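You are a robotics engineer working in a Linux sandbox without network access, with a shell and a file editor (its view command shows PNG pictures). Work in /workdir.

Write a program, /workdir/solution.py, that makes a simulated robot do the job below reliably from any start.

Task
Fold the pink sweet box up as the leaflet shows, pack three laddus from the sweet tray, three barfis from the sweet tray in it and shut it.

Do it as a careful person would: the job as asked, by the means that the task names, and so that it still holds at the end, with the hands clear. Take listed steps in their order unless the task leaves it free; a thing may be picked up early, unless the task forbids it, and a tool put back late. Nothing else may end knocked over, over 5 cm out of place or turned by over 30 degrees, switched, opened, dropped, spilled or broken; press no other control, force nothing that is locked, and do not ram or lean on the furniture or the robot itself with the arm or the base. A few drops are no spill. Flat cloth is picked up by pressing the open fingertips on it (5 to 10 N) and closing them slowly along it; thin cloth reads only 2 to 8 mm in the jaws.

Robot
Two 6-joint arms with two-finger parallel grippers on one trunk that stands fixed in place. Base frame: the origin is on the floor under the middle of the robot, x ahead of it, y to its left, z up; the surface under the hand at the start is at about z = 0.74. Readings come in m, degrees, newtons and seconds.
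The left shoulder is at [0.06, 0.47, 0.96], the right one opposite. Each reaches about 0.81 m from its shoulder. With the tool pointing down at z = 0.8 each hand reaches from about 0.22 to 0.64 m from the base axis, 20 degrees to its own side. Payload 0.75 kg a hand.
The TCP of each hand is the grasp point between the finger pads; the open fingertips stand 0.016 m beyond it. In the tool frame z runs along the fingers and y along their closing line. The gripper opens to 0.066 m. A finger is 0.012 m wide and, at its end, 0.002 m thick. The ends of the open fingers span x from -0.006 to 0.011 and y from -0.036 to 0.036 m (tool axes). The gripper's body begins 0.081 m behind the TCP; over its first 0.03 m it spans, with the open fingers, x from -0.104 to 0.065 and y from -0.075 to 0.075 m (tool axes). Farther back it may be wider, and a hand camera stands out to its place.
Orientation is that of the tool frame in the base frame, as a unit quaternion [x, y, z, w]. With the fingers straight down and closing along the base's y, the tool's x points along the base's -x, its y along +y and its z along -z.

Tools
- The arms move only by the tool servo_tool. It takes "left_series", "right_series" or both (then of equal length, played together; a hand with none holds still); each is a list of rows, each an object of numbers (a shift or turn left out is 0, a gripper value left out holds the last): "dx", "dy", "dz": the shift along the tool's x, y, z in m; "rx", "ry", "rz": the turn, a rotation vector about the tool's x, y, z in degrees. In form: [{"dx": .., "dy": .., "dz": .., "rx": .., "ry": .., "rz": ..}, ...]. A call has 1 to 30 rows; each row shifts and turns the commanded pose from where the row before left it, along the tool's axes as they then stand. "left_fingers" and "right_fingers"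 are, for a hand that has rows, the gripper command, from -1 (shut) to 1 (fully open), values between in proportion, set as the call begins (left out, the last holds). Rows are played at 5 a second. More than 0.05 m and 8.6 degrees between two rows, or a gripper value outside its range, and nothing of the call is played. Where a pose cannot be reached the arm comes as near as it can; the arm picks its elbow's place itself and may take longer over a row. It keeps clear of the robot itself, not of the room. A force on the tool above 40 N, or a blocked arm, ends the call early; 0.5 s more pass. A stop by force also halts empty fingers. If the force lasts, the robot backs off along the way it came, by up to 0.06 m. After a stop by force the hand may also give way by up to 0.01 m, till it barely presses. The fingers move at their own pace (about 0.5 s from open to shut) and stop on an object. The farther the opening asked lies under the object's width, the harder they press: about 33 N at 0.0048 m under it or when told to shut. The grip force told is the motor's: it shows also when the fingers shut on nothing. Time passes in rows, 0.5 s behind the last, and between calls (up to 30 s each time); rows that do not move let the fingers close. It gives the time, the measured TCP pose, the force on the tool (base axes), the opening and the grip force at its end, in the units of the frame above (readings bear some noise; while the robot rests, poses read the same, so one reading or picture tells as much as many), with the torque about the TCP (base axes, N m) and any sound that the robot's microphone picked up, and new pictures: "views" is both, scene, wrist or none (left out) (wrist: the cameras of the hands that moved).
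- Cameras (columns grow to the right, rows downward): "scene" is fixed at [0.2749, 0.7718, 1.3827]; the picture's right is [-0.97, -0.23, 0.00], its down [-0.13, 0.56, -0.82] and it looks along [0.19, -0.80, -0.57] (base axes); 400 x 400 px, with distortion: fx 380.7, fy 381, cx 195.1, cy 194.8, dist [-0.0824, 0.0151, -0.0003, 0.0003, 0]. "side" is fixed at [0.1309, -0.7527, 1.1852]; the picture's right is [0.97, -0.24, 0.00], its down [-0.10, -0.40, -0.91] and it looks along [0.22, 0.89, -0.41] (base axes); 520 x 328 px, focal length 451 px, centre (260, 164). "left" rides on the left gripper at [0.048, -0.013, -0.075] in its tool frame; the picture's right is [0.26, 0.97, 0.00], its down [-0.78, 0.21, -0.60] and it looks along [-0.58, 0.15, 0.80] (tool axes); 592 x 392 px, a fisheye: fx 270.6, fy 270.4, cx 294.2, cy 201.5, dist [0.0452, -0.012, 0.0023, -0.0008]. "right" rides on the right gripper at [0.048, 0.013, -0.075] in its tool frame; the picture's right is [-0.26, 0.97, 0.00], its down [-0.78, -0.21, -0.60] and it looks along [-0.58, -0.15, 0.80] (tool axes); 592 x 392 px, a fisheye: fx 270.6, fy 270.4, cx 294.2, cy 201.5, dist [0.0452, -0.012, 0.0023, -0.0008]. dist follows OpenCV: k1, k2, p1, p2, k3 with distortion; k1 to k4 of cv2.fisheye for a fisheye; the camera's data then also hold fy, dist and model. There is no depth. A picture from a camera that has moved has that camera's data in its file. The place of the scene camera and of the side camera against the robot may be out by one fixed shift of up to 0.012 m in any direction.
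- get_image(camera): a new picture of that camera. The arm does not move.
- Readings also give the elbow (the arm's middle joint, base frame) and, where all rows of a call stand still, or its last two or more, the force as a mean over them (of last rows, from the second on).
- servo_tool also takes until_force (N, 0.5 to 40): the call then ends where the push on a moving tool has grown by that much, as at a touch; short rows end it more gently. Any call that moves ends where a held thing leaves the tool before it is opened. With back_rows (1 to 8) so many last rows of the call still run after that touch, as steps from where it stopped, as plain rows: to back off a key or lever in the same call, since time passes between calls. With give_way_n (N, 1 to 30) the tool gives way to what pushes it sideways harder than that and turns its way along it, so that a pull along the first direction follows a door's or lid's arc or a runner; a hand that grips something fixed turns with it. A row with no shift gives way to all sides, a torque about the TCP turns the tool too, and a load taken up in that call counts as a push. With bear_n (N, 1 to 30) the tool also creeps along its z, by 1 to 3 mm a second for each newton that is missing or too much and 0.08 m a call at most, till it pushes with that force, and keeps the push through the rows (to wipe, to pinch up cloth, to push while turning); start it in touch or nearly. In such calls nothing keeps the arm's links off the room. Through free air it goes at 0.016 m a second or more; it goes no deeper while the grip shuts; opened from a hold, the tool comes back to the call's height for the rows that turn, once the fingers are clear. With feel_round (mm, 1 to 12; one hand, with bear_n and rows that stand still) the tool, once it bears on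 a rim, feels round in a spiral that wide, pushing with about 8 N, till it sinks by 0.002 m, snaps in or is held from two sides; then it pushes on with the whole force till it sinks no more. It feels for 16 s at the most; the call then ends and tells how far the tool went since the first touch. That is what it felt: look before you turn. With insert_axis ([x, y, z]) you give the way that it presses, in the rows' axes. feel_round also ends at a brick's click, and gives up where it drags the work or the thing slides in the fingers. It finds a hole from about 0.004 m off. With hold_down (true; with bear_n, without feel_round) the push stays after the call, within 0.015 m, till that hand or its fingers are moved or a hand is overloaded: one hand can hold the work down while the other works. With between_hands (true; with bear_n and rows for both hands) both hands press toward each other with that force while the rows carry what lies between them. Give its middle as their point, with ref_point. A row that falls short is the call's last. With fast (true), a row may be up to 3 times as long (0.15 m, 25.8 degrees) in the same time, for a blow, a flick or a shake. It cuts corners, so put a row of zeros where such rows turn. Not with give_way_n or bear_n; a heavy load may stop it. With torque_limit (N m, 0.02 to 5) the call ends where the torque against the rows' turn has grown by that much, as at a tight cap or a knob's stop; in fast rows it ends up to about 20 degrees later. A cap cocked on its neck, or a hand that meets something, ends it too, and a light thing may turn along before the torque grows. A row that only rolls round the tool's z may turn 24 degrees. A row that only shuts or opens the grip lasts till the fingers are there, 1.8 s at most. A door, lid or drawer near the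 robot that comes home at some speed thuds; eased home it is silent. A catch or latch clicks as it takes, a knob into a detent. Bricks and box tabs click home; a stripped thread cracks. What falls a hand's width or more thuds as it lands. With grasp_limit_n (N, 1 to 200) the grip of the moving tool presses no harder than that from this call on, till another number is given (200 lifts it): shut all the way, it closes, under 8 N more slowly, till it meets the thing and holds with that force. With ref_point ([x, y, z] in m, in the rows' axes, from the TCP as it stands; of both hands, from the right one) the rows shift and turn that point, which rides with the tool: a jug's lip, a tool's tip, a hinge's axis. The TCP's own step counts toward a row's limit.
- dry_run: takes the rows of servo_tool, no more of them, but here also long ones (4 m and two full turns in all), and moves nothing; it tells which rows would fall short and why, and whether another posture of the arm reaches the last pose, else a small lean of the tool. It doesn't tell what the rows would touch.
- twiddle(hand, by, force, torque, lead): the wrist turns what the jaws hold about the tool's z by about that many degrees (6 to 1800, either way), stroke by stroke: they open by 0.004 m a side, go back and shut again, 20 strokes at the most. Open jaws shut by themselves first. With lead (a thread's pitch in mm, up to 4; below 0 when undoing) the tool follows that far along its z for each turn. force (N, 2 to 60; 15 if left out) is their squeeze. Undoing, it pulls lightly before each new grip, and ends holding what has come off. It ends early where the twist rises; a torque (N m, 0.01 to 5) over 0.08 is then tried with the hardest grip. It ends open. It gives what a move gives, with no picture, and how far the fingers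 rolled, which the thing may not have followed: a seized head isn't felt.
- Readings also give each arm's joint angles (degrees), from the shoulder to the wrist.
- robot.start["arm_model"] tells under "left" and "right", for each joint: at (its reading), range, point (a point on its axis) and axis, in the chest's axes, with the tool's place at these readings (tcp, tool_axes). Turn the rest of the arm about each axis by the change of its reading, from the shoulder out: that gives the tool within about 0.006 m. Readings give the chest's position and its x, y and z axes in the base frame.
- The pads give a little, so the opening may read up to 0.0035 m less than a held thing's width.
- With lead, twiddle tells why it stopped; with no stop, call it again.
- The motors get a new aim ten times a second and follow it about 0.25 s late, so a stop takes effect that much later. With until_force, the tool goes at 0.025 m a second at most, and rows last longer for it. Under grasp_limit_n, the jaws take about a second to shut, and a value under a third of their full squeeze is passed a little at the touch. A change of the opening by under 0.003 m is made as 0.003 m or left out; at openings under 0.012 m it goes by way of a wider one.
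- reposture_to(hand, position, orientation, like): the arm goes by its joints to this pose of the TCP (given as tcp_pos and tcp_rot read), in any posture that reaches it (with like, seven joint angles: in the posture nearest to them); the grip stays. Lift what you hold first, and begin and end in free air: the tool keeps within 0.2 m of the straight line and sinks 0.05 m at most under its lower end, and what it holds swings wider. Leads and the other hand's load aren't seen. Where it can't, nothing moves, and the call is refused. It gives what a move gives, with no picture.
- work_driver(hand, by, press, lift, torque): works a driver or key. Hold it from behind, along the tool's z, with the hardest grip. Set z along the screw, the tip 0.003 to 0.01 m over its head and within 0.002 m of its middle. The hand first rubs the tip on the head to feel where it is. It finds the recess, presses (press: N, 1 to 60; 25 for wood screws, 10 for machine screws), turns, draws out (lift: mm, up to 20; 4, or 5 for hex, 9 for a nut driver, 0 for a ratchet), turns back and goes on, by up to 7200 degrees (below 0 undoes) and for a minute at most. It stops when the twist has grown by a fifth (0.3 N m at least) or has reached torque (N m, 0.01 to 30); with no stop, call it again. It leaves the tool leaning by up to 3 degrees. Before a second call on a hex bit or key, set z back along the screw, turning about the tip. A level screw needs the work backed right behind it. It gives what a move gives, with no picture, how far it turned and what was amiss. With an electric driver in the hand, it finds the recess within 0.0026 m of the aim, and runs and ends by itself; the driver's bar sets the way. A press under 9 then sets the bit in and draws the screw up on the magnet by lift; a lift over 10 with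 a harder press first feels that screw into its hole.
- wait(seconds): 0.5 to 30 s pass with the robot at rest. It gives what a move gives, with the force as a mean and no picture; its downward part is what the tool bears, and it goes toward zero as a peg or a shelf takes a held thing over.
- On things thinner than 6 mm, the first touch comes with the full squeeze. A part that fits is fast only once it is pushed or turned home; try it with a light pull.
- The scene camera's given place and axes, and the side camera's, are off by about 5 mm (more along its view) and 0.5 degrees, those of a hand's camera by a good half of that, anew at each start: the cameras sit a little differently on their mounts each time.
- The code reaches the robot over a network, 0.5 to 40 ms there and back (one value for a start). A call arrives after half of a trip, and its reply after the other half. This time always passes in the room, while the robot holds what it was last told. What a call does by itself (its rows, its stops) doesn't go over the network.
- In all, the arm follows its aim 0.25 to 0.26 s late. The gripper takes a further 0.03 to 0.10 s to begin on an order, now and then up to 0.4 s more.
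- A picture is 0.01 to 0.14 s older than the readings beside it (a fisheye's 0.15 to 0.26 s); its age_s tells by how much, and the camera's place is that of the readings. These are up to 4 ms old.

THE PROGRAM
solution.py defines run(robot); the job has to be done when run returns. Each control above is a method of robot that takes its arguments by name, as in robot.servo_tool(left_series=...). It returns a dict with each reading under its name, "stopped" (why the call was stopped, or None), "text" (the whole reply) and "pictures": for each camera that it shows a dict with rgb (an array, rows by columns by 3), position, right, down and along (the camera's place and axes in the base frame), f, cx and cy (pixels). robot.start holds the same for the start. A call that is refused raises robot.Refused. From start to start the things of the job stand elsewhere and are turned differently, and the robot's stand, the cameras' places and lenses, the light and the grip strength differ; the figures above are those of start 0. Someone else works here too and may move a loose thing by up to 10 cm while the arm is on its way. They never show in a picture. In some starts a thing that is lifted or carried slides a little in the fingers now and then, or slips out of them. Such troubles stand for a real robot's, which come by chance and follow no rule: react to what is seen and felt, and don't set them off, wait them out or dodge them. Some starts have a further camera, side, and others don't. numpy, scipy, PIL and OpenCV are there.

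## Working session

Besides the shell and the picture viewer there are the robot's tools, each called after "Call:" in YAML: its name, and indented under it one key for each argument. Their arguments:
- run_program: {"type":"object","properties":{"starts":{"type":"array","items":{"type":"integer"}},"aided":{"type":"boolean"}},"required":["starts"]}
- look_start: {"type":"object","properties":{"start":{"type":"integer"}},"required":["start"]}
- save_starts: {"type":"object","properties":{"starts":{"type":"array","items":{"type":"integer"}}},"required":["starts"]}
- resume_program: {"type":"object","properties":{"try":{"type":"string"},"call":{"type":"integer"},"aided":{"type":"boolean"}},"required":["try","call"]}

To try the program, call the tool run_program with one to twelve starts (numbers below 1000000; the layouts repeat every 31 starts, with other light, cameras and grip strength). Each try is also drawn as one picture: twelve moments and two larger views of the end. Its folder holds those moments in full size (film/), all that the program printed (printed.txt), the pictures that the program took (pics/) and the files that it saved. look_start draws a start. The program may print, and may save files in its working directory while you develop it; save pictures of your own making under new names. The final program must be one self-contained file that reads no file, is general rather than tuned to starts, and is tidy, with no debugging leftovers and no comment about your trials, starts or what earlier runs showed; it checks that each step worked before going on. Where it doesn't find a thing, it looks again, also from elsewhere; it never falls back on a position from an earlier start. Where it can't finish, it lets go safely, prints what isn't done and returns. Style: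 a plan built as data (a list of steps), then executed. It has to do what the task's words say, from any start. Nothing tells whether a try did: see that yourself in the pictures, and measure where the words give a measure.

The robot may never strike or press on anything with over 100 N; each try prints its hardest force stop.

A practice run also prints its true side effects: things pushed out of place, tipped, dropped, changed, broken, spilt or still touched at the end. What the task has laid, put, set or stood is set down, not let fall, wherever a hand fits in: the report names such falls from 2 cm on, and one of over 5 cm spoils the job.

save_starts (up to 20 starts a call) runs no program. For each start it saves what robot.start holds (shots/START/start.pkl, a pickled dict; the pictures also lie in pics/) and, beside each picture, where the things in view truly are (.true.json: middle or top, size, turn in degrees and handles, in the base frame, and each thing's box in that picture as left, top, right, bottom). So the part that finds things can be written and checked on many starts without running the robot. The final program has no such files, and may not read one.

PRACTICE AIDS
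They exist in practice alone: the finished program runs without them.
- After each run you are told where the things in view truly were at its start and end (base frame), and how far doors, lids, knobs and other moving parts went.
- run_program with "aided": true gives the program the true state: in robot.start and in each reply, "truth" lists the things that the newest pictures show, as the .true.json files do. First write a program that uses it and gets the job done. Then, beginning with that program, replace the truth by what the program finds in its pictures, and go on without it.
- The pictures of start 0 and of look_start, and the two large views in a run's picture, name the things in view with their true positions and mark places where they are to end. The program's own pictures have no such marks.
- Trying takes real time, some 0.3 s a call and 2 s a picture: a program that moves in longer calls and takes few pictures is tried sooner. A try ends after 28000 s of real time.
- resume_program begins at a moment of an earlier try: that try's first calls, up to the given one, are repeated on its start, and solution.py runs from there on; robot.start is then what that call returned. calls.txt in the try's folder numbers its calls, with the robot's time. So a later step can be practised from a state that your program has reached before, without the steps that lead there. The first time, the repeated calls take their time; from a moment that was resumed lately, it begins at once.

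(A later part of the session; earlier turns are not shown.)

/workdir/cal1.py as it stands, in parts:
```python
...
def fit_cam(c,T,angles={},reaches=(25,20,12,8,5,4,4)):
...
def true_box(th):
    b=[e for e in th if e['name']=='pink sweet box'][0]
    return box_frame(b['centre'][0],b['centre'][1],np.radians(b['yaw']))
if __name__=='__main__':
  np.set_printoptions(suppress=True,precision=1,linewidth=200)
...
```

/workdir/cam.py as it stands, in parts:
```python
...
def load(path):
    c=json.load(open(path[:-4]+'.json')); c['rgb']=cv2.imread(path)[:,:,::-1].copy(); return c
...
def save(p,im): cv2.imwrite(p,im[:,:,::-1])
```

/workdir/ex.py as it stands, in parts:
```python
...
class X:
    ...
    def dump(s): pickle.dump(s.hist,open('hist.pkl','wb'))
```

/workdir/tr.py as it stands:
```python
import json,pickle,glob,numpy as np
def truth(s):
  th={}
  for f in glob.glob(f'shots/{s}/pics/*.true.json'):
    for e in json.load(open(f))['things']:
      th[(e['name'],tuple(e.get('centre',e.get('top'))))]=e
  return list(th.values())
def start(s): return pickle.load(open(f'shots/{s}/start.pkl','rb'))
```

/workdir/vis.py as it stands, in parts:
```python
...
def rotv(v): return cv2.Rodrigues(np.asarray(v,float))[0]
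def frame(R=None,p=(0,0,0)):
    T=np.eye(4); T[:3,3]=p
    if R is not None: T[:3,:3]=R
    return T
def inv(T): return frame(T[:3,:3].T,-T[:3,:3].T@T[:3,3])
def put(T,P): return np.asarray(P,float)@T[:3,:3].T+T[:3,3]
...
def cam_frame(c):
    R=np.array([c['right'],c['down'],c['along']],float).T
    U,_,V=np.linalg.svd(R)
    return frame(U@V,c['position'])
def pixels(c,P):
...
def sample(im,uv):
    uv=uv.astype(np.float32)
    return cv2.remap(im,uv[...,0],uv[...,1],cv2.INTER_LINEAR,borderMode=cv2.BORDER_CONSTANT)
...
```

View /workdir/v/a.png

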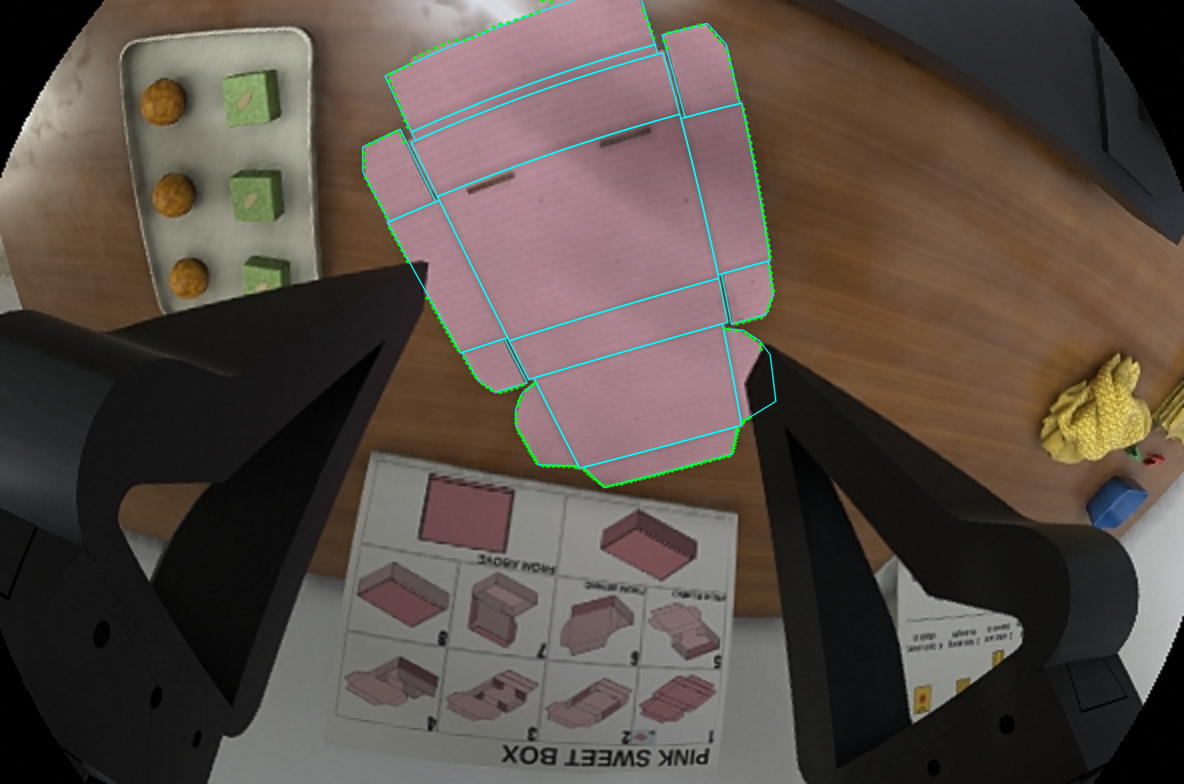

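```bash
cd /workdir; cat > kin.py <<'E'
from vis import *
JOINTS=[0,1,3,4,5,6]
class Chain:
    def __init__(s,start,h):
        m=start['arm_model'][h]; chest=np.array(start['chest position'])
        s.at=np.radians(m['at'])[JOINTS]; s.range=np.radians(m['range'])[JOINTS]
        s.point=np.array(m['point'])[JOINTS]+chest
        a=np.array(m['axis'])[JOINTS]; s.axis=a/np.linalg.norm(a,axis=1)[:,None]
        U,_,V=np.linalg.svd(np.array(m['tool_axes']).T)
        s.home=frame(U@V,np.array(m['tcp'])+chest)
    def fk(s,q,full=False):
        T=np.eye(4); ax=[]; pt=[]
        for a,p,d in zip(s.axis,s.point,q-s.at):
            ax.append(T[:3,:3]@a); pt.append(put(T,p))
            R=rotv(a*d); T=T@frame(R,p-R@p)
        T=T@s.home
        if not full: return T
        ax=np.array(ax); pt=np.array(pt)
        return T,np.r_[np.cross(ax,T[:3,3]-pt).T,ax.T],pt
    def ik(s,G,q,n=40):
        q=np.array(q,float)
        for i in range(n):
            T,J,_=s.fk(q,True); e=gap(T,G); w=np.array([1,1,1,.2,.2,.2])
            if np.abs(e*w).max()<2e-5: break
            Jw=J*w[:,None]; dq=np.linalg.solve(Jw.T@Jw+1e-5*np.eye(6),Jw.T@(e*w))
            q=np.clip(q+dq*min(1,0.4/(np.abs(dq).max()+1e-9)),s.range[:,0],s.range[:,1])
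        return q,np.abs(e*w).max()<5e-4
def gap(A,B): return np.r_[B[:3,3]-A[:3,3],cv2.Rodrigues(B[:3,:3]@A[:3,:3].T)[0].ravel()]
E
cat > gen1.py <<'E'
from kin import *
from tr import *
import pickle
np.set_printoptions(suppress=True,precision=4,linewidth=200)
st=start(0)
for h in('left','right'):
  c=Chain(st,h); T,J,pt=c.fk(np.zeros(6),True); print(T,pt,J[3:].T,sep='\n')
for s in(1,5):
  st=start(s); c=Chain(st,'left'); T,J,pt=c.fk(np.zeros(6),True); print(T[:3,3],pt[[1,2,4]],st['chest position'])
  for h in ('left','right'):
    p=st['pictures'][h]; Tt=frame(Rot.from_quat(st[h+'_tcp_rot']).as_matrix(),st[h+'_tcp_pos']); print((inv(Tt)@cam_frame(p))[:3].ravel(),p['f'],p['cx'],p['cy'],p['dist'],p['rgb'].shape)
H=pickle.load(open('runs/004_start0/hist.pkl','rb')); st=start(0)
for h,p,R,r in H[:13]:
  c=Chain(st,h); T=frame(Rot.from_quat(r[h+'_tcp_rot']).as_matrix(),r[h+'_tcp_pos']); q=np.radians(r[h+'_joint angles'])[JOINTS]
  qc,ok=c.ik(frame(R,p),q)
  print(gap(c.fk(q),T)*1e3,np.degrees(q-qc).round(2))
for h,p,R,r in H[13:]:
  c=Chain(st,h); q=np.radians(r[h+'_joint angles'])[JOINTS];qc,ok=c.ik(frame(R,p),q);print(np.degrees(q-qc).round(2),r[h+'_wrist_force'])
E
python3 gen1.py
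```

```text
[[ 1.      0.0009 -0.0006  0.1195]
 [-0.0009  1.     -0.0001  0.4701]
 [ 0.0006  0.0001  1.      1.7598]
 [ 0.      0.      0.      1.    ]]
[[0.0601 0.4701 0.9121]
 [0.0601 0.4701 0.9601]
 [0.1196 0.4701 1.26  ]
 [0.1196 0.4701 1.4601]
 [0.1196 0.4701 1.5601]
 [0.1196 0.47   1.6648]]
[[ 0.      0.     -1.    ]
 [ 0.      1.      0.    ]
 [ 0.      1.      0.    ]
 [-0.0001  0.0001 -1.    ]
 [ 0.      1.      0.0001]
 [-0.0002  0.0001 -1.    ]]
[[ 1.     -0.0007 -0.0007  0.1197]
 [ 0.0007  1.     -0.0001 -0.4699]
 [ 0.0007  0.0001  1.      1.7598]
 [ 0.      0.      0.      1.    ]]
[[ 0.0601 -0.4699  0.9121]
 [ 0.0601 -0.4699  0.9601]
 [ 0.1197 -0.4699  1.2601]
 [ 0.1197 -0.4699  1.4601]
 [ 0.1197 -0.4699  1.5601]
 [ 0.1197 -0.4699  1.6649]]
[[ 0.      0.      1.    ]
 [ 0.      1.      0.    ]
 [ 0.      1.      0.    ]
 [ 0.0001 -0.0001  1.    ]
 [-0.      1.      0.    ]
 [ 0.0001 -0.      1.    ]]
[0.1197 0.4699 1.7596] [[0.0602 0.4699 0.9599]
 [0.1197 0.4699 1.2599]
 [0.1197 0.4699 1.5599]] [0.0002, -0.0001, 0.9599]
[ 0.256  -0.7771 -0.575   0.0482  0.9667  0.2047  0.1537 -0.0133 -0.0018 -0.5952  0.8036 -0.0747] 270.6 294.2 201.5 [ 0.0452 -0.012   0.0023 -0.0008] (392, 592, 3)
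[-0.255  -0.7766 -0.5761  0.0482  0.9669 -0.2059 -0.1504  0.0127 -0.0019 -0.5954  0.8034 -0.075 ] 270.6 294.2 201.5 [ 0.0452 -0.012   0.0023 -0.0008] (392, 592, 3)
[0.1193 0.4701 1.76  ] [[0.0599 0.4701 0.9602]
 [0.1194 0.4701 1.2602]
 [0.1194 0.4701 1.5602]] [-0.0001, 0.0001, 0.9602]
[ 0.2565 -0.7762 -0.5759  0.0482  0.9665  0.2045  0.1548 -0.013  -0.0024 -0.5964  0.8027 -0.0744] 270.6 294.2 201.5 [ 0.0452 -0.012   0.0023 -0.0008] (392, 592, 3)
[-0.2567 -0.7757 -0.5766  0.0494  0.9665 -0.2071 -0.1516  0.0131 -0.0018 -0.5962  0.8029 -0.0745] 270.6 294.2 201.5 [ 0.0452 -0.012   0.0023 -0.0008] (392, 592, 3)
[ 0.679  -0.2101 -0.0375 -0.0762 -0.1245 -0.3034] [-0.02 -0.67 -0.22  0.07  0.07  0.33]
[ 0.0012 -0.024  -0.5072  0.4665  0.2639 -0.1503] [ 0.27 -0.22  0.2  -0.54 -0.1   0.46]
[-0.1221 -0.114   0.1538  1.0359 -1.3477  1.2886] [-0.09 -0.11  0.05 -1.54 -0.21  1.32]
[-0.2867 -0.129  -0.0692 -0.6061  0.8425  0.4   ] [-0.13 -0.46 -0.04  0.33 -0.13  0.1 ]
[-0.4229 -0.0514 -0.3668  1.5354 -0.7134 -1.7244] [-0.13 -0.46 -0.04  0.13 -0.13  0.1 ]
[-0.6212 -0.3771 -0.1197 -0.9594  0.6153 -0.2632] [-0.12 -0.27 -0.02  0.26  0.27 -0.27]
[-0.1388 -0.2617 -0.0076 -0.3814 -2.4843 -0.7579] [-0.11 -0.24  0.04  0.18 -0.04 -0.26]
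[ 0.0387 -0.1455 -0.2373  0.7956 -0.1862  0.8172] [ 0.13 -0.54  0.75  0.27 -0.55 -0.23]
[ 0.0166 -0.4231 -0.2029 -0.8196  0.3389 -0.9104] [ 0.16 -0.63  0.03  0.15  0.2   0.31]
[ 0.4828 -0.1183 -0.1003  0.1484 -0.1787  0.9172] [ 0.17 -0.64 -0.26  0.05  0.32  0.03]
[-0.3824 -0.1274  0.2929  1.1133 -0.9231 -0.5255] [-0.1  -0.47  0.89  0.26 -0.43  0.26]
[-0.076  -0.2746 -0.0612 -0.7651 -0.2733 -0.4644] [ 0.04  1.   -0.34 -0.07 -0.31  0.13]
[-0.5764 -0.0688 -0.4264 -0.0331  0.5792 -1.2728] [-0.01  1.21 -0.66  0.75  0.46 -0.35]
[ 0.08  0.9   0.02  0.35  0.09 -0.05] [0.4, -0.9, -1.2]
[ 0.07  0.68  0.39  0.35 -0.07  0.04] [0.7, -0.7, -0.2]
[ 0.16  0.47  0.38  0.35 -0.14  0.12] [-1.0, 1.0, -1.3]
[ 0.05  0.25  0.46  0.35 -0.11  0.01] [-0.7, 0.6, -0.8]
[ 0.04  0.04  0.65  0.35 -0.28 -0.  ] [-1.4, 1.8, -0.2]
[ 0.12 -0.19  0.54  0.35 -0.15 -0.02] [-1.4, 2.4, 1.3]
[-0.06  0.03  0.05  0.35  0.02 -0.2 ] [-0.7, 0.4, 0.3]
[-0.15  0.25 -0.34  0.35  0.2  -0.29] [1.0, -1.1, 0.2]
[-0.24  0.47 -0.23  0.35  0.16 -0.37] [1.1, -2.4, -1.2]
[-0.13  0.59 -0.21  0.35  0.13 -0.36] [2.5, -2.5, -0.4]
[-0.12  0.8  -0.29  0.35  0.2  -0.25] [1.5, -2.8, -0.1]
[-0.21  1.01 -0.16  0.35  0.16 -0.35] [2.3, -2.5, -0.9]
[-0.06  1.08 -0.23  0.35  0.16 -0.19] [2.8, -2.6, -1.0]
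[ 0.09  1.05 -0.21  0.35  0.07 -0.04] [2.7, -2.8, -1.1]
[ 0.15  1.01 -0.17  0.35  0.07  0.01] [2.8, -3.5, -1.5]
[ 0.1   1.08 -0.24  0.35  0.17 -0.04] [2.3, -3.3, -1.1]
[ 0.05  1.04 -0.3   0.35  0.17  0.02] [2.5, -4.1, -0.7]
[ 0.11  1.   -0.26  0.35  0.16 -0.02] [3.0, -2.7, -0.6]
[-0.05  0.74  0.3   0.35 -0.03 -0.18] [1.4, -1.8, 0.0]
[-0.2   0.48  0.66  0.35 -0.13 -0.34] [0.5, 0.8, -0.9]
[-0.25  0.21  0.83  0.35 -0.33 -0.39] [-0.1, 1.5, -0.7]
[-0.21 -0.05  0.69  0.35 -0.23 -0.35] [-0.7, 0.7, -1.2]
[-0.26 -0.32  0.76  0.35 -0.33 -0.3 ] [-1.6, 1.9, -0.9]
[-0.11 -0.59  0.54  0.35 -0.14 -0.25] [-1.3, 3.5, 1.4]
[-0.11 -0.41  0.65  0.35 -0.34 -0.25] [-0.2, 1.5, -0.8]
[-0.11 -0.23  0.67  0.35 -0.23 -0.25] [-1.2, 1.8, 0.0]
[-0.11 -0.06  0.69  0.35 -0.33 -0.25] [-0.7, 0.4, 0.1]
[-0.11  0.11  0.62  0.35 -0.23 -0.25] [-2.0, 1.7, -1.2]
[-0.11  0.28  0.75  0.35 -0.32 -0.25] [-1.6, 1.7, -0.2]
[-0.11  0.45  0.68  0.35 -0.32 -0.15] [-0.6, -0.6, -0.7]
[-0.11  0.28  0.45  0.35 -0.02 -0.15] [0.2, 0.1, 0.1]
[-0.11  0.11  0.32  0.35  0.07 -0.15] [-0.9, 0.2, 0.4]
[-0.11 -0.06  0.2   0.35 -0.03 -0.15] [0.5, -0.9, -0.2]
[-0.11 -0.23  0.08  0.35  0.17 -0.15] [-0.5, 0.2, 0.4]
[-0.11 -0.41 -0.05  0.35  0.26 -0.14] [-0.8, 0.9, 1.5]
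[-0.11 -0.59 -0.16  0.35  0.16 -0.15] [-0.3, -0.3, 3.2]
```

```bash
cd /workdir; cat > kin.py <<'E'
from vis import *
JOINTS=[0,1,3,4,5,6]
LOW=np.radians([-175,-104,2,-175,-105,-175]); HIGH=np.radians([175,70,178,175,126,175])
def rx(a): c,s=np.cos(a),np.sin(a); return np.array([[1,0,0],[0,c,-s],[0,s,c]])
def ry(a): c,s=np.cos(a),np.sin(a); return np.array([[c,0,s],[0,1,0],[-s,0,c]])
def rz(a): c,s=np.cos(a),np.sin(a); return np.array([[c,-s,0],[s,c,0],[0,0,1]])
LINKS=np.array([[0,0,0],[.0595,0,.3],[0,0,.2],[0,0,.1],[0,0,.105],[0,0,.095]])
SHOULDER={'left':np.array([.06,.47,.96]),'right':np.array([.06,-.47,.96])}
SIGN={'left':np.array([-1,1,1,-1,1,-1.]),'right':np.ones(6)}
def joints(r,h): return np.radians(r[h+'_joint angles'])[JOINTS]*SIGN[h]
def fk(h,q,full=False):
    R=np.eye(3); p=SHOULDER[h]; ax=[]; pt=[]
    for i,f in enumerate((rz,ry,ry,rz,ry,rz)):
        ax.append(R[:,2 if f is rz else 1]); pt.append(p)
        R=R@f(q[i]); p=p+R@LINKS[i]
    T=frame(R,p)
    if not full: return T
    ax=np.array(ax); pt=np.array(pt)
    return T,np.r_[np.cross(ax,p-pt).T,ax.T],pt
UPPER=np.hypot(.0595,.3); BEND=np.arctan2(.0595,.3)
def ik(h,T,near=None,flip=None):
    """joint angles and how far inside its limits the arm is (radians; negative: out of reach)"""
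    w=T[:3,3]-0.2*T[:3,2]-SHOULDER[h]
    q1=np.arctan2(w[1],w[0]); d=np.linalg.norm(w)
    c=(d*d-UPPER**2-0.09)/(0.6*UPPER); e=np.arccos(np.clip(c,-1,1))
    q2=np.arctan2(np.hypot(w[0],w[1]),w[2])-np.arctan2(.3*np.sin(e),UPPER+.3*np.cos(e))-BEND
    q3=e+BEND
    M=(rz(q1)@ry(q2+q3)).T@T[:3,:3]
    q5=np.arccos(np.clip(M[2,2],-1,1)); q4=np.arctan2(M[1,2],M[0,2]); q6=np.arctan2(M[2,1],-M[2,0])
    wrap=lambda a:(a+np.pi)%(2*np.pi)-np.pi
    A=np.array([q1,q2,q3,q4,q5,q6]); B=np.array([q1,q2,q3,wrap(q4+np.pi),-q5,wrap(q6+np.pi)])
    q=A if near is None or np.abs(A-near).sum()<=np.abs(B-near).sum() else B
    return q,min((q-LOW).min(),(HIGH-q).min(),e-0.2 if c<1 else -0.2-(c-1)*5)
def gap(A,B): return np.r_[B[:3,3]-A[:3,3],cv2.Rodrigues(B[:3,:3]@A[:3,:3].T)[0].ravel()]
def tcp(r,h): return frame(Rot.from_quat(r[h+'_tcp_rot']).as_matrix(),r[h+'_tcp_pos'])
def rows_of(path):
    out=[]
    for A,B in zip(path,path[1:]):
        d=inv(A)@B; v=np.r_[d[:3,3],np.degrees(cv2.Rodrigues(d[:3,:3])[0].ravel())]
        out.append(dict(zip(('dx','dy','dz','rx','ry','rz'),map(float,v))))
    return out
def joint_path(h,q0,q1,step=0.035,ang=7.5):
    n=1
    while True:
        P=[fk(h,q0+(q1-q0)*i/n) for i in range(n+1)]
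        g=np.array([gap(a,b) for a,b in zip(P,P[1:])])
        k=max(np.linalg.norm(g[:,:3],axis=1).max()/step,np.degrees(np.linalg.norm(g[:,3:],axis=1).max())/ang,np.degrees(np.abs(q1-q0).max())/n/12)
        if k<=1: return P
        n=int(np.ceil(n*k))
DOWN=np.diag([-1.,1,-1])
E
cat > solution.py <<'E'
import sys; sys.path.insert(0,'/workdir')
from kin import *
import pickle
from cal1 import true_box
def run(robot):
    r=robot.start; B=true_box(r['truth']); rng=np.random.default_rng(int(B[0,3]*1e4)); data=[]
    cmd={h:tcp(r,h) for h in SIGN}
    def move(h,q1,**k):
        P=joint_path(h,ik(h,cmd[h])[0],q1); P[0]=cmd[h]; rows=rows_of(P); cmd[h]=P[-1]
        while len(rows)>28:
            robot.servo_tool(**{h+'_series':rows[:28]}); rows=rows[28:]
        return robot.servo_tool(**{h+'_series':rows+[{'dx':0.}]},**k)
    park={h:ik(h,frame(DOWN,[0.35,0.45*s,1.05]))[0] for h,s in(('left',1),('right',-1))}
    move('right',park['right'])
    for h in('left','right'):
        C=inv(tcp(r,h))@cam_frame(r['pictures'][h]); n=0
        while n<22:
            az=rng.uniform(-np.pi,np.pi); tilt=np.radians(rng.uniform(0,60))
            R=rz(az)@ry(tilt)@rz(-az+rng.uniform(-np.pi,np.pi))@DOWN
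            p=B[:3,3]+[rng.uniform(-.15,.1),rng.uniform(-.25,.15),rng.uniform(.11,.2)]
            T=frame(R,p); q,m=ik(h,T)
            if m<0.1 or q[4]<0.25 or p[0]>0.48 or (p-0.2*R[:,2])[0]<0.27 or (p-0.2*R[:,2])[0]>0.5 or abs(q[3])>2: continue
            v=put(inv(T@C),B[:3,3]); 
            if v[2]/np.linalg.norm(v)<0.85 or np.linalg.norm(v)>0.33: continue
            P=joint_path(h,ik(h,cmd[h])[0],q)
            if min(A[2,3] for A in P)<0.83 or max(A[0,3] for A in P)>0.53 or min(A[0,3] for A in P)<0.22: continue
            o=move(h,q,views='wrist'); n+=1
            data.append(dict(h=h,cmd=T,r={k:v for k,v in o.items() if k not in('pictures','truth')},pic=o['pictures'][h]))
            if o['stopped'] or np.linalg.norm(gap(T,tcp(o,h))[:3])>0.02: print('off',o['text']); cmd[h]=tcp(o,h)
        move(h,park[h])
    pickle.dump((B,r,data),open('data.pkl','wb'))
E
```

```text
(no output)
```

Call:
run_program:
  starts: [0,9]
  aided: true

```text
start 0: the program ran to its end; ended at 189 s after 51 calls; force stops 0; side effects: none; picture: runs/005_start0/film.png
truly, at the start (base frame, m): pink sweet box middle [0.381, 0.105, 0.741], turned -58.0 degrees; laddu middle [0.314, -0.228, 0.76], turned -97.0 degrees; pink sweet box inside top [0.383, 0.106, 0.743], turned -58.0 degrees; laddu middle [0.464, -0.22, 0.76], turned -177.0 degrees; laddu middle [0.389, -0.224, 0.76], turned -137.0 degrees; barfi middle [0.46, -0.144, 0.754], turned 89.0 degrees; barfi middle [0.385, -0.148, 0.754], turned 94.0 degrees; barfi middle [0.31, -0.152, 0.754], turned 99.0 degrees; sweet tray middle [0.387, -0.186, 0.747], turned 93.0 degrees; pink sweet box front wall middle [0.304, 0.056, 0.741], turned to -0.0 degrees (shut 90.0, open 0.0); pink sweet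 box wall top middle [0.282, 0.043, 0.741], turned to -0.0 degrees (shut 90.0, open 0.0); pink sweet box inner wall middle [0.26, 0.029, 0.741], turned to 0.0 degrees (shut 90.0, open 0.0); pink sweet box left front ear middle [0.241, 0.152, 0.741], turned to -0.0 degrees (shut 90.0, open 0.0); pink sweet box left side middle [0.321, 0.202, 0.741], turned to 0.0 degrees (shut 90.0, open 0.0); pink sweet box right front ear middle [0.362, -0.041, 0.741], turned to -0.0 degrees (shut 90.0, open 0.0); pink sweet box right side middle [0.442, 0.008, 0.741], turned to 0.0 degrees (shut 90.0, open 0.0)
truly, at the end (base frame, m): pink sweet box middle [0.381, 0.105, 0.741], turned -58.0 degrees; laddu middle [0.314, -0.228, 0.76], turned -97.0 degrees; pink sweet box inside top [0.383, 0.106, 0.743], turned -58.0 degrees; laddu middle [0.464, -0.22, 0.76], turned -177.0 degrees; laddu middle [0.389, -0.224, 0.76], turned -137.0 degrees; barfi middle [0.46, -0.144, 0.754], turned 89.0 degrees; barfi middle [0.385, -0.148, 0.754], turned 94.0 degrees; barfi middle [0.31, -0.152, 0.754], turned 99.0 degrees; pink sweet box left back ear middle [0.398, 0.25, 0.741], turned to 0.0 degrees (shut 90.0, open 0.0); pink sweet box left lid wing middle [0.48, 0.289, 0.741], turned to 0.0 degrees (shut 90.0, open 0.0); pink sweet box left side middle [0.321, 0.202, 0.741], turned to 0.0 degrees (shut 90.0, open 0.0); sweet tray middle [0.387, -0.186, 0.747], turned 93.0 degrees; pink sweet box lid middle [0.532, 0.2, 0.741], turned to -0.0 degrees (shut 90.0, open 0.0); pink sweet box back wall middle [0.459, 0.154, 0.741], turned to -0.0 degrees (shut 90.0, open 0.0); pink sweet box left front ear middle [0.241, 0.152, 0.741], turned to -0.0 degrees (shut 90.0, open 0.0); pink sweet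 box lid flap middle [0.602, 0.244, 0.741], turned to 0.0 degrees (shut 90.0, open 0.0)
truly, parts that move: pink sweet box front wall turns from 90 (shut) to 0 (open) degrees: -0 at the start, -0 to -0 on the way, -0 at the end; pink sweet box wall top turns from 90 (shut) to 0 (open) degrees: -0 at the start, -0 to -0 on the way, -0 at the end; pink sweet box inner wall turns from 90 (shut) to 0 (open) degrees: 0 at the start, 0 to 0 on the way, 0 at the end; pink sweet box left front ear turns from 90 (shut) to 0 (open) degrees: -0 at the start, -0 to -0 on the way, -0 at the end; pink sweet box left side turns from 90 (shut) to 0 (open) degrees: 0 at the start, 0 to 0 on the way, 0 at the end; pink sweet box right front ear turns from 90 (shut) to 0 (open) degrees: -0 at the start, -0 to -0 on the way, -0 at the end; pink sweet box right side turns from 90 (shut) to 0 (open) degrees: 0 at the start, 0 to 0 on the way, 0 at the end; pink sweet box back wall turns from 90 (shut) to 0 (open) degrees: -0 at the start, -0 to -0 on the way, -0 at the end

start 9: the program ran to its end; ended at 204 s after 58 calls; force stops 0; side effects: none; picture: runs/005_start9/film.png
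truly, at the start (base frame, m): pink sweet box middle [0.355, 0.147, 0.741], turned -82.0 degrees; laddu middle [0.435, -0.211, 0.76], turned -44.0 degrees; pink sweet box inside top [0.357, 0.147, 0.743], turned -82.0 degrees; laddu middle [0.518, -0.087, 0.76], turned -124.0 degrees; laddu middle [0.477, -0.149, 0.76], turned -84.0 degrees; barfi middle [0.372, -0.169, 0.754], turned 152.0 degrees; barfi middle [0.455, -0.045, 0.754], turned 142.0 degrees; barfi middle [0.413, -0.107, 0.754], turned 147.0 degrees; sweet tray middle [0.445, -0.128, 0.747], turned 146.0 degrees; pink sweet box front wall middle [0.264, 0.134, 0.741], turned to -0.0 degrees (shut 90.0, open 0.0); pink sweet box wall top middle [0.238, 0.131, 0.741], turned to -0.0 degrees (shut 90.0, open 0.0); pink sweet box right front ear middle [0.277, 0.021, 0.741], turned to -0.0 degrees (shut 90.0, open 0.0); pink sweet box inner wall middle [0.213, 0.127, 0.741], turned to 0.0 degrees (shut 90.0, open 0.0); pink sweet box right side middle [0.371, 0.034, 0.741], turned to 0.0 degrees (shut 90.0, open 0.0); pink sweet box left front ear middle [0.246, 0.247, 0.741], turned to -0.0 degrees (shut 90.0, open 0.0); pink sweet box back wall middle [0.446, 0.159, 0.741], turned to -0.0 degrees (shut 90.0, open 0.0)
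truly, at the end (base frame, m): pink sweet box middle [0.355, 0.147, 0.741], turned -82.0 degrees; laddu middle [0.435, -0.211, 0.76], turned -44.0 degrees; pink sweet box inside top [0.357, 0.147, 0.743], turned -82.0 degrees; laddu middle [0.518, -0.087, 0.76], turned -124.0 degrees; laddu middle [0.477, -0.149, 0.76], turned -84.0 degrees; barfi middle [0.372, -0.169, 0.754], turned 152.0 degrees; barfi middle [0.455, -0.045, 0.754], turned 142.0 degrees; barfi middle [0.413, -0.107, 0.754], turned 147.0 degrees; pink sweet box left side middle [0.339, 0.26, 0.741], turned to 0.0 degrees (shut 90.0, open 0.0); pink sweet box left back ear middle [0.43, 0.272, 0.741], turned to 0.0 degrees (shut 90.0, open 0.0); pink sweet box left front ear middle [0.246, 0.247, 0.741], turned to -0.0 degrees (shut 90.0, open 0.0); pink sweet box left lid wing middle [0.52, 0.275, 0.741], turned to 0.0 degrees (shut 90.0, open 0.0); pink sweet box back wall middle [0.446, 0.159, 0.741], turned to -0.0 degrees (shut 90.0, open 0.0); pink sweet box front wall middle [0.264, 0.134, 0.741], turned to -0.0 degrees (shut 90.0, open 0.0); sweet tray middle [0.445, -0.128, 0.747], turned 146.0 degrees
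truly, parts that move: pink sweet box front wall turns from 90 (shut) to 0 (open) degrees: -0 at the start, -0 to -0 on the way, -0 at the end; pink sweet box wall top turns from 90 (shut) to 0 (open) degrees: -0 at the start, -0 to -0 on the way, -0 at the end; pink sweet box right front ear turns from 90 (shut) to 0 (open) degrees: -0 at the start, -0 to -0 on the way, -0 at the end; pink sweet box inner wall turns from 90 (shut) to 0 (open) degrees: 0 at the start, 0 to 0 on the way, 0 at the end; pink sweet box right side turns from 90 (shut) to 0 (open) degrees: 0 at the start, 0 to 0 on the way, 0 at the end; pink sweet box left front ear turns from 90 (shut) to 0 (open) degrees: -0 at the start, -0 to -0 on the way, -0 at the end; pink sweet box back wall turns from 90 (shut) to 0 (open) degrees: -0 at the start, -0 to -0 on the way, -0 at the end; pink sweet box left side turns from 90 (shut) to 0 (open) degrees: 0 at the start, 0 to 0 on the way, 0 at the end
```

```bash
cd /workdir; cat > cal2.py <<'E'
from kin import *
from cal1 import fit_cam,draw
import pickle,sys
from scipy.optimize import least_squares
np.set_printoptions(suppress=True,precision=2,linewidth=200)
def grav(h,q):
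    T,J,pt=fk(h,q,True); ax=J[3:].T
    ms=[(0.8,1,(pt[1]+pt[2])/2),(0.35,2,(pt[2]+pt[3])/2),(0.4,3,(pt[3]+pt[4])/2),(0.1,4,(pt[4]+pt[5])/2),(0.7,5,put(T,[-0.01,0,-0.11]))]
    return np.array([sum(m*np.cross(c-pt[j],[0,0,-9.81])@ax[j] for m,k,c in ms if k>=j) for j in range(6)])
def getobs(d):
    B,r0,data=pickle.load(open(d+'/data.pkl','rb')); out=[]
    for h in SIGN:
        obs=[]; qprev=joints(r0,h)
        for e in data:
            if e['h']!=h: continue
            c=e['pic']; C=cam_frame(c); T,idx,r,uv,A=fit_cam(c,inv(C)@B,reaches=(40,30,25,20,12,8,5,4,4))
            q=ik(h,tcp(e['r'],h),joints(e['r'],h))[0]
            if len(r)>70 and np.median(np.abs(r))<0.4: obs.append(dict(q=q,T=T,A=A,M=inv(tcp(e['r'],h))@C,g=grav(h,q),dq=q-qprev,qc=ik(h,e['cmd'],q)[0]))
            qprev=q
        out.append((h,B,obs))
    return out
if __name__=='__main__':
  for d in sys.argv[1:]:
    res=getobs(d); pickle.dump(res,open(d+'/obs.pkl','wb'))
    for h,B,obs in res:
        M=obs[0]['M']; print(d,h,len(obs))
        def solve(feat):
            def f(x,show=False):
                Mx=M@frame(rotv(x[:3]),x[3:6]); Bx=B@frame(rotv([0,0,x[6]]),[x[7],x[8],0]); out=[]; raw=[]
                W=x[9:].reshape(-1,6)
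                for o in obs:
                    q=o['q']+(W*np.array(feat(o))).sum(0)
                    Tp=inv(fk(h,q)@Mx)@Bx; D=Tp@inv(o['T']); e=np.r_[cv2.Rodrigues(D[:3,:3])[0].ravel(),D[:3,3]]
                    out.append(e*np.r_[[200]*3,[1000]*3])
                    raw.append(gap(fk(h,q),Bx@inv(o['T'])@inv(Mx))*np.r_[[1e3]*3,[57.3]*3])
                if show: return np.array(raw)
                return np.r_[np.concatenate(out),x[:3]/0.005,x[3:6]/0.003,x[6]/0.005,x[7:9]/0.0005,x[9:]/0.1]
            n=len(feat(obs[0])); s=least_squares(f,np.zeros(9+6*n),loss='soft_l1')
            raw=f(s.x,True)
            print('  rms',raw.std(0),'mount',np.degrees(s.x[:3]),s.x[3:6]*1e3); print(np.degrees(s.x[9:].reshape(-1,6)))
        one=np.ones(6)
        solve(lambda o:[one])
        solve(lambda o:[one,o['g']])
        solve(lambda o:[one,o['g'],np.sign(o['dq']),np.tanh(o['g']/0.05)*[0,0,0,1,1,1]])
        print('lag'); E=np.degrees([o['q']-o['qc'] for o in obs]); S=np.sign([o['dq'] for o in obs]); G=np.array([o['g'] for o in obs])
        for j in range(6):
            X=np.c_[np.ones(len(E)),S[:,j],G[:,j]]; w=np.linalg.lstsq(X,E[:,j],rcond=None)[0]; print(j,w,(E[:,j]-X@w).std().round(2),end=' | ')
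        print()
E
time python3 cal2.py runs/005_start0 runs/005_start9; cat runs/005_start*/printed.txt | head
```

```text
runs/005_start0 left 20
  rms [0.63 1.08 1.16 0.23 0.32 0.3 ] mount [0.   0.31 0.2 ] [-0.62 -1.25 -2.5 ]
[[-1.82  0.68 -0.6   4.53  0.38  0.38]]
  rms [0.55 1.09 1.1  0.24 0.33 0.3 ] mount [-0.01  0.28  0.19] [-0.76 -1.25 -2.42]
[[-1.82  0.58 -0.98  4.53  0.36  0.36]
 [ 0.    0.01  0.14 -0.25  0.35 -0.23]]
  rms [0.57 1.08 1.06 0.26 0.28 0.26] mount [0.04 0.3  0.2 ] [-0.69 -1.26 -2.84]
[[-1.83  0.74 -0.63  4.56  0.3   0.35]
 [ 0.   -0.02  0.07 -1.25  1.28  0.18]
 [-0.02 -0.01 -0.1  -0.07  0.01 -0.13]
 [-0.    0.   -0.    0.13 -0.18 -0.13]]
lag
0 [-0.05 -0.02  0.  ] 0.11 | 1 [-0.62 -0.76  0.12] 0.24 | 2 [ 0.96 -0.32 -0.31] 0.2 | 3 [-0.36 -0.08  0.15] 0.31 | 4 [ 0.19 -0.14  0.13] 0.21 | 5 [ 0.07 -0.09  9.47] 0.22 | 
runs/005_start0 right 22
  rms [1.27 1.02 1.09 0.18 0.25 0.24] mount [-0.1  -0.04 -0.04] [ 5.4  -1.16 -0.45]
[[ 0.53  0.34 -0.03 -2.1  -0.26  2.66]]
  rms [1.21 0.94 1.09 0.18 0.26 0.19] mount [-0.08 -0.02 -0.03] [ 5.39 -1.26 -0.39]
[[ 0.54  0.83 -0.12 -2.13 -0.34  2.73]
 [-0.   -0.07  0.04 -0.03  0.6  -7.66]]
  rms [1.16 0.97 1.09 0.16 0.24 0.14] mount [-0.05 -0.   -0.02] [ 5.44 -1.24 -0.42]
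[[ 0.56  0.99 -0.16 -2.17 -0.44  2.74]
 [ 0.   -0.1   0.11 -0.05  1.72 -0.18]
 [ 0.03  0.01 -0.05 -0.13 -0.08 -0.09]
 [ 0.    0.   -0.   -0.1  -0.25 -0.41]]
lag
0 [-0.   -0.09  0.  ] 0.12 | 1 [-3.5  -0.8   0.55] 0.4 | 2 [ 2.67 -0.27 -0.86] 0.39 | 3 [-0.35 -0.25  0.28] 0.21 | 4 [ 0.12 -0.04  1.55] 0.3 | 5 [ 0.1  -0.17  3.09] 0.36 | 
runs/005_start9 left 22
  rms [1.21 1.14 1.05 0.2  0.25 0.22] mount [0.08 0.1  0.08] [-0.12 -0.88  4.64]
[[-0.37 -0.64  1.04  0.36 -1.11  2.64]]
  rms [1.2  1.13 0.94 0.2  0.25 0.21] mount [0.1  0.09 0.07] [-0.1  -1.17  5.03]
[[-0.37 -1.16  0.86  0.36 -1.07  2.63]
 [-0.    0.06  0.07  0.12  0.47  1.19]]
  rms [1.12 1.09 0.94 0.21 0.23 0.2 ] mount [0.09 0.1  0.08] [-0.09 -1.4   5.43]
[[-0.36 -1.48  1.55  0.37 -1.02  2.59]
 [-0.    0.1  -0.13  0.01  1.3  -0.01]
 [ 0.05 -0.04 -0.02 -0.05  0.07 -0.09]
 [-0.    0.   -0.   -0.03 -0.11 -0.01]]
lag
0 [ 0.05 -0.08  0.  ] 0.08 | 1 [-1.2  -0.79  0.22] 0.21 | 2 [ 1.32 -0.27 -0.46] 0.35 | 3 [-0.41 -0.08  0.29] 0.34 | 4 [ 0.28 -0.08  0.42] 0.28 | 5 [ 0.27 -0.34 -0.56] 0.32 | 
runs/005_start9 right 22
  rms [0.87 0.79 0.81 0.25 0.18 0.2 ] mount [-0.01 -0.09 -0.09] [ 2.35 -0.57  2.34]
[[-0.7  -0.51  0.52  3.13 -0.91 -1.39]]
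  rms [0.86 0.78 0.8  0.26 0.18 0.2 ] mount [-0.01 -0.09 -0.09] [ 2.31 -0.56  2.3 ]
[[-0.71 -0.5   0.81  3.13 -0.95 -1.31]
 [ 0.   -0.01 -0.05  0.02 -0.18 -4.02]]
  rms [0.84 0.82 0.8  0.24 0.17 0.19] mount [-0.01 -0.12 -0.11] [ 2.26 -0.5   2.06]
[[-0.72 -0.52  0.97  3.01 -1.   -1.31]
 [-0.   -0.01 -0.07 -0.68 -0.26 -0.5 ]
 [-0.01 -0.03 -0.08 -0.13 -0.1   0.  ]
 [-0.    0.   -0.    0.02 -0.01 -0.31]]
lag
0 [ 0.05 -0.03  0.  ] 0.08 | 1 [-1.01 -0.81  0.21] 0.21 | 2 [-2.24 -0.12  0.51] 0.35 | 3 [-0.16 -0.04  0.64] 0.23 | 4 [ 0.29 -0.1   0.35] 0.25 | 5 [ 0.12 -0.12  7.06] 0.29 | 
real	0m20.049s
user	0m19.245s
sys	0m0.503s
```

```bash
cd /workdir; ls; ls runs
cat > fin1.py <<'E'
from kin import *
import cam,pickle
from cal2 import *
np.set_printoptions(suppress=True,precision=2,linewidth=200)
mounts={('0','left'):([0,.31,.2],[-.62,-1.25,-2.5]),('0','right'):([-.1,-.04,-.04],[5.4,-1.16,-.45]),('9','left'):([.08,.1,.08],[-.12,-.88,4.64]),('9','right'):([0,-.09,-.09],[2.35,-.57,2.34])}
ims=[]
for (s,h),(w,t) in mounts.items():
    B,r0,data=pickle.load(open(f'runs/005_start{s}/data.pkl','rb'))
    es=[e for e in data if e['h']==h]; c=es[0]['pic']
    M=inv(tcp(es[0]['r'],h))@cam_frame(c)@frame(rotv(np.radians(w)),np.array(t)/1e3)
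    im=np.percentile(np.array([e['pic']['rgb'] for e in es]),75,axis=0).astype(np.uint8)
    k=6; big=cv2.resize(np.clip(im*1.6,0,255).astype(np.uint8),None,fx=k,fy=k,interpolation=cv2.INTER_CUBIC); row=[]
    for y in(-1,1):
        P=np.array([[x,y*yy,0.016] for x in(-.006,0,.006) for yy in(.033,.036)])
        uv=(pixels(c,put(inv(M),P))+.5)*k-.5
        for u in uv: cv2.circle(big,tuple(np.int32(u)),3,(255,255,0),-1)
        u=np.int32(uv.mean(0)); row.append(big[u[1]-170:u[1]+170,u[0]-170:u[0]+170])
    ims.append(np.vstack(row))
cam.save('v/a.png',np.hstack(ims))
E
python3 fin1.py
```

```text
__pycache__
cal1.py
cal2.py
cam.py
ex.py
gen1.py
kin.py
mont.py
o1.py
pics
runs
shots
solution.py
start0
tr.py
v
vis.py
003_start0
004_start0
005_start0
005_start9
```

View /workdir/v/a.png

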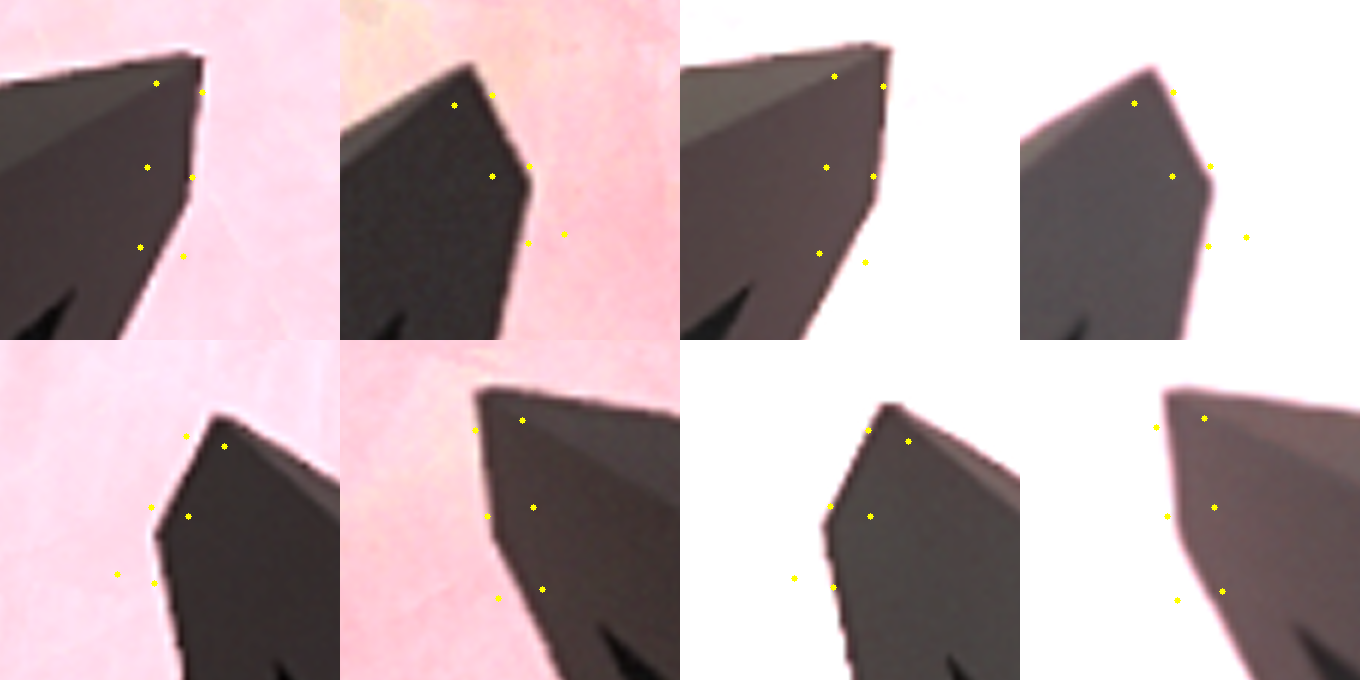

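```bash
cd /workdir; cat > fin2.py <<'E'
from kin import *
import cam,pickle
off={'left':np.radians([-1.82,.68,-.6,4.53,.38,.38]),'right':np.radians([.53,.34,-.03,-2.1,-.26,2.66])}
H=pickle.load(open('runs/004_start0/hist.pkl','rb'))
ims=[]
for name,i,plane,val in(('009',4,'yz',0.0),('007',3,'yz',0.0),('012',5,'xz',0.0)):
    r=H[i][3]; c=cam.load(f'runs/004_start0/pics/{name}_right.png')
    T={h:fk(h,ik(h,tcp(r,h),joints(r,h))[0]+off[h]) for h in SIGN}
    M=inv(tcp(r,'right'))@cam_frame(c)@frame(None,[.0054,-.0012,-.0005])
    a,z=np.meshgrid(np.arange(-.13,.13,.0004),np.arange(-.2,.03,.0004))
    P=np.stack([a*0+val,a,z] if plane=='yz' else [a,a*0+val,z],-1)
    X=inv(T['right']@M)@T['left']; print(inv(X)[:3,3])
    im=sample(np.clip(c['rgb']*2.0,0,255).astype(np.uint8),pixels(c,put(X,P))).copy()
    for zz in range(-200,30,20):
        y=int((zz/1e3+.2)/.0004); cv2.line(im,(0,y),(650,y),(0,200,255),1); cv2.putText(im,str(zz),(0,y),0,.4,(255,255,0))
    for aa in range(-120,130,20):
        x=int((aa/1e3+.13)/.0004); cv2.line(im,(x,0),(x,600),(0,200,255),1); cv2.putText(im,str(aa),(x,570),0,.4,(255,255,0))
    ims.append(im)
cam.save('v/a.png',np.hstack(ims))
E
python3 fin2.py
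```

```text
[-1.89214359e-01 -1.41576342e-02  5.75258627e-06]
[-0.18906337 -0.01488398  0.00144998]
[ 0.0115315  -0.18960525 -0.001993  ]
```

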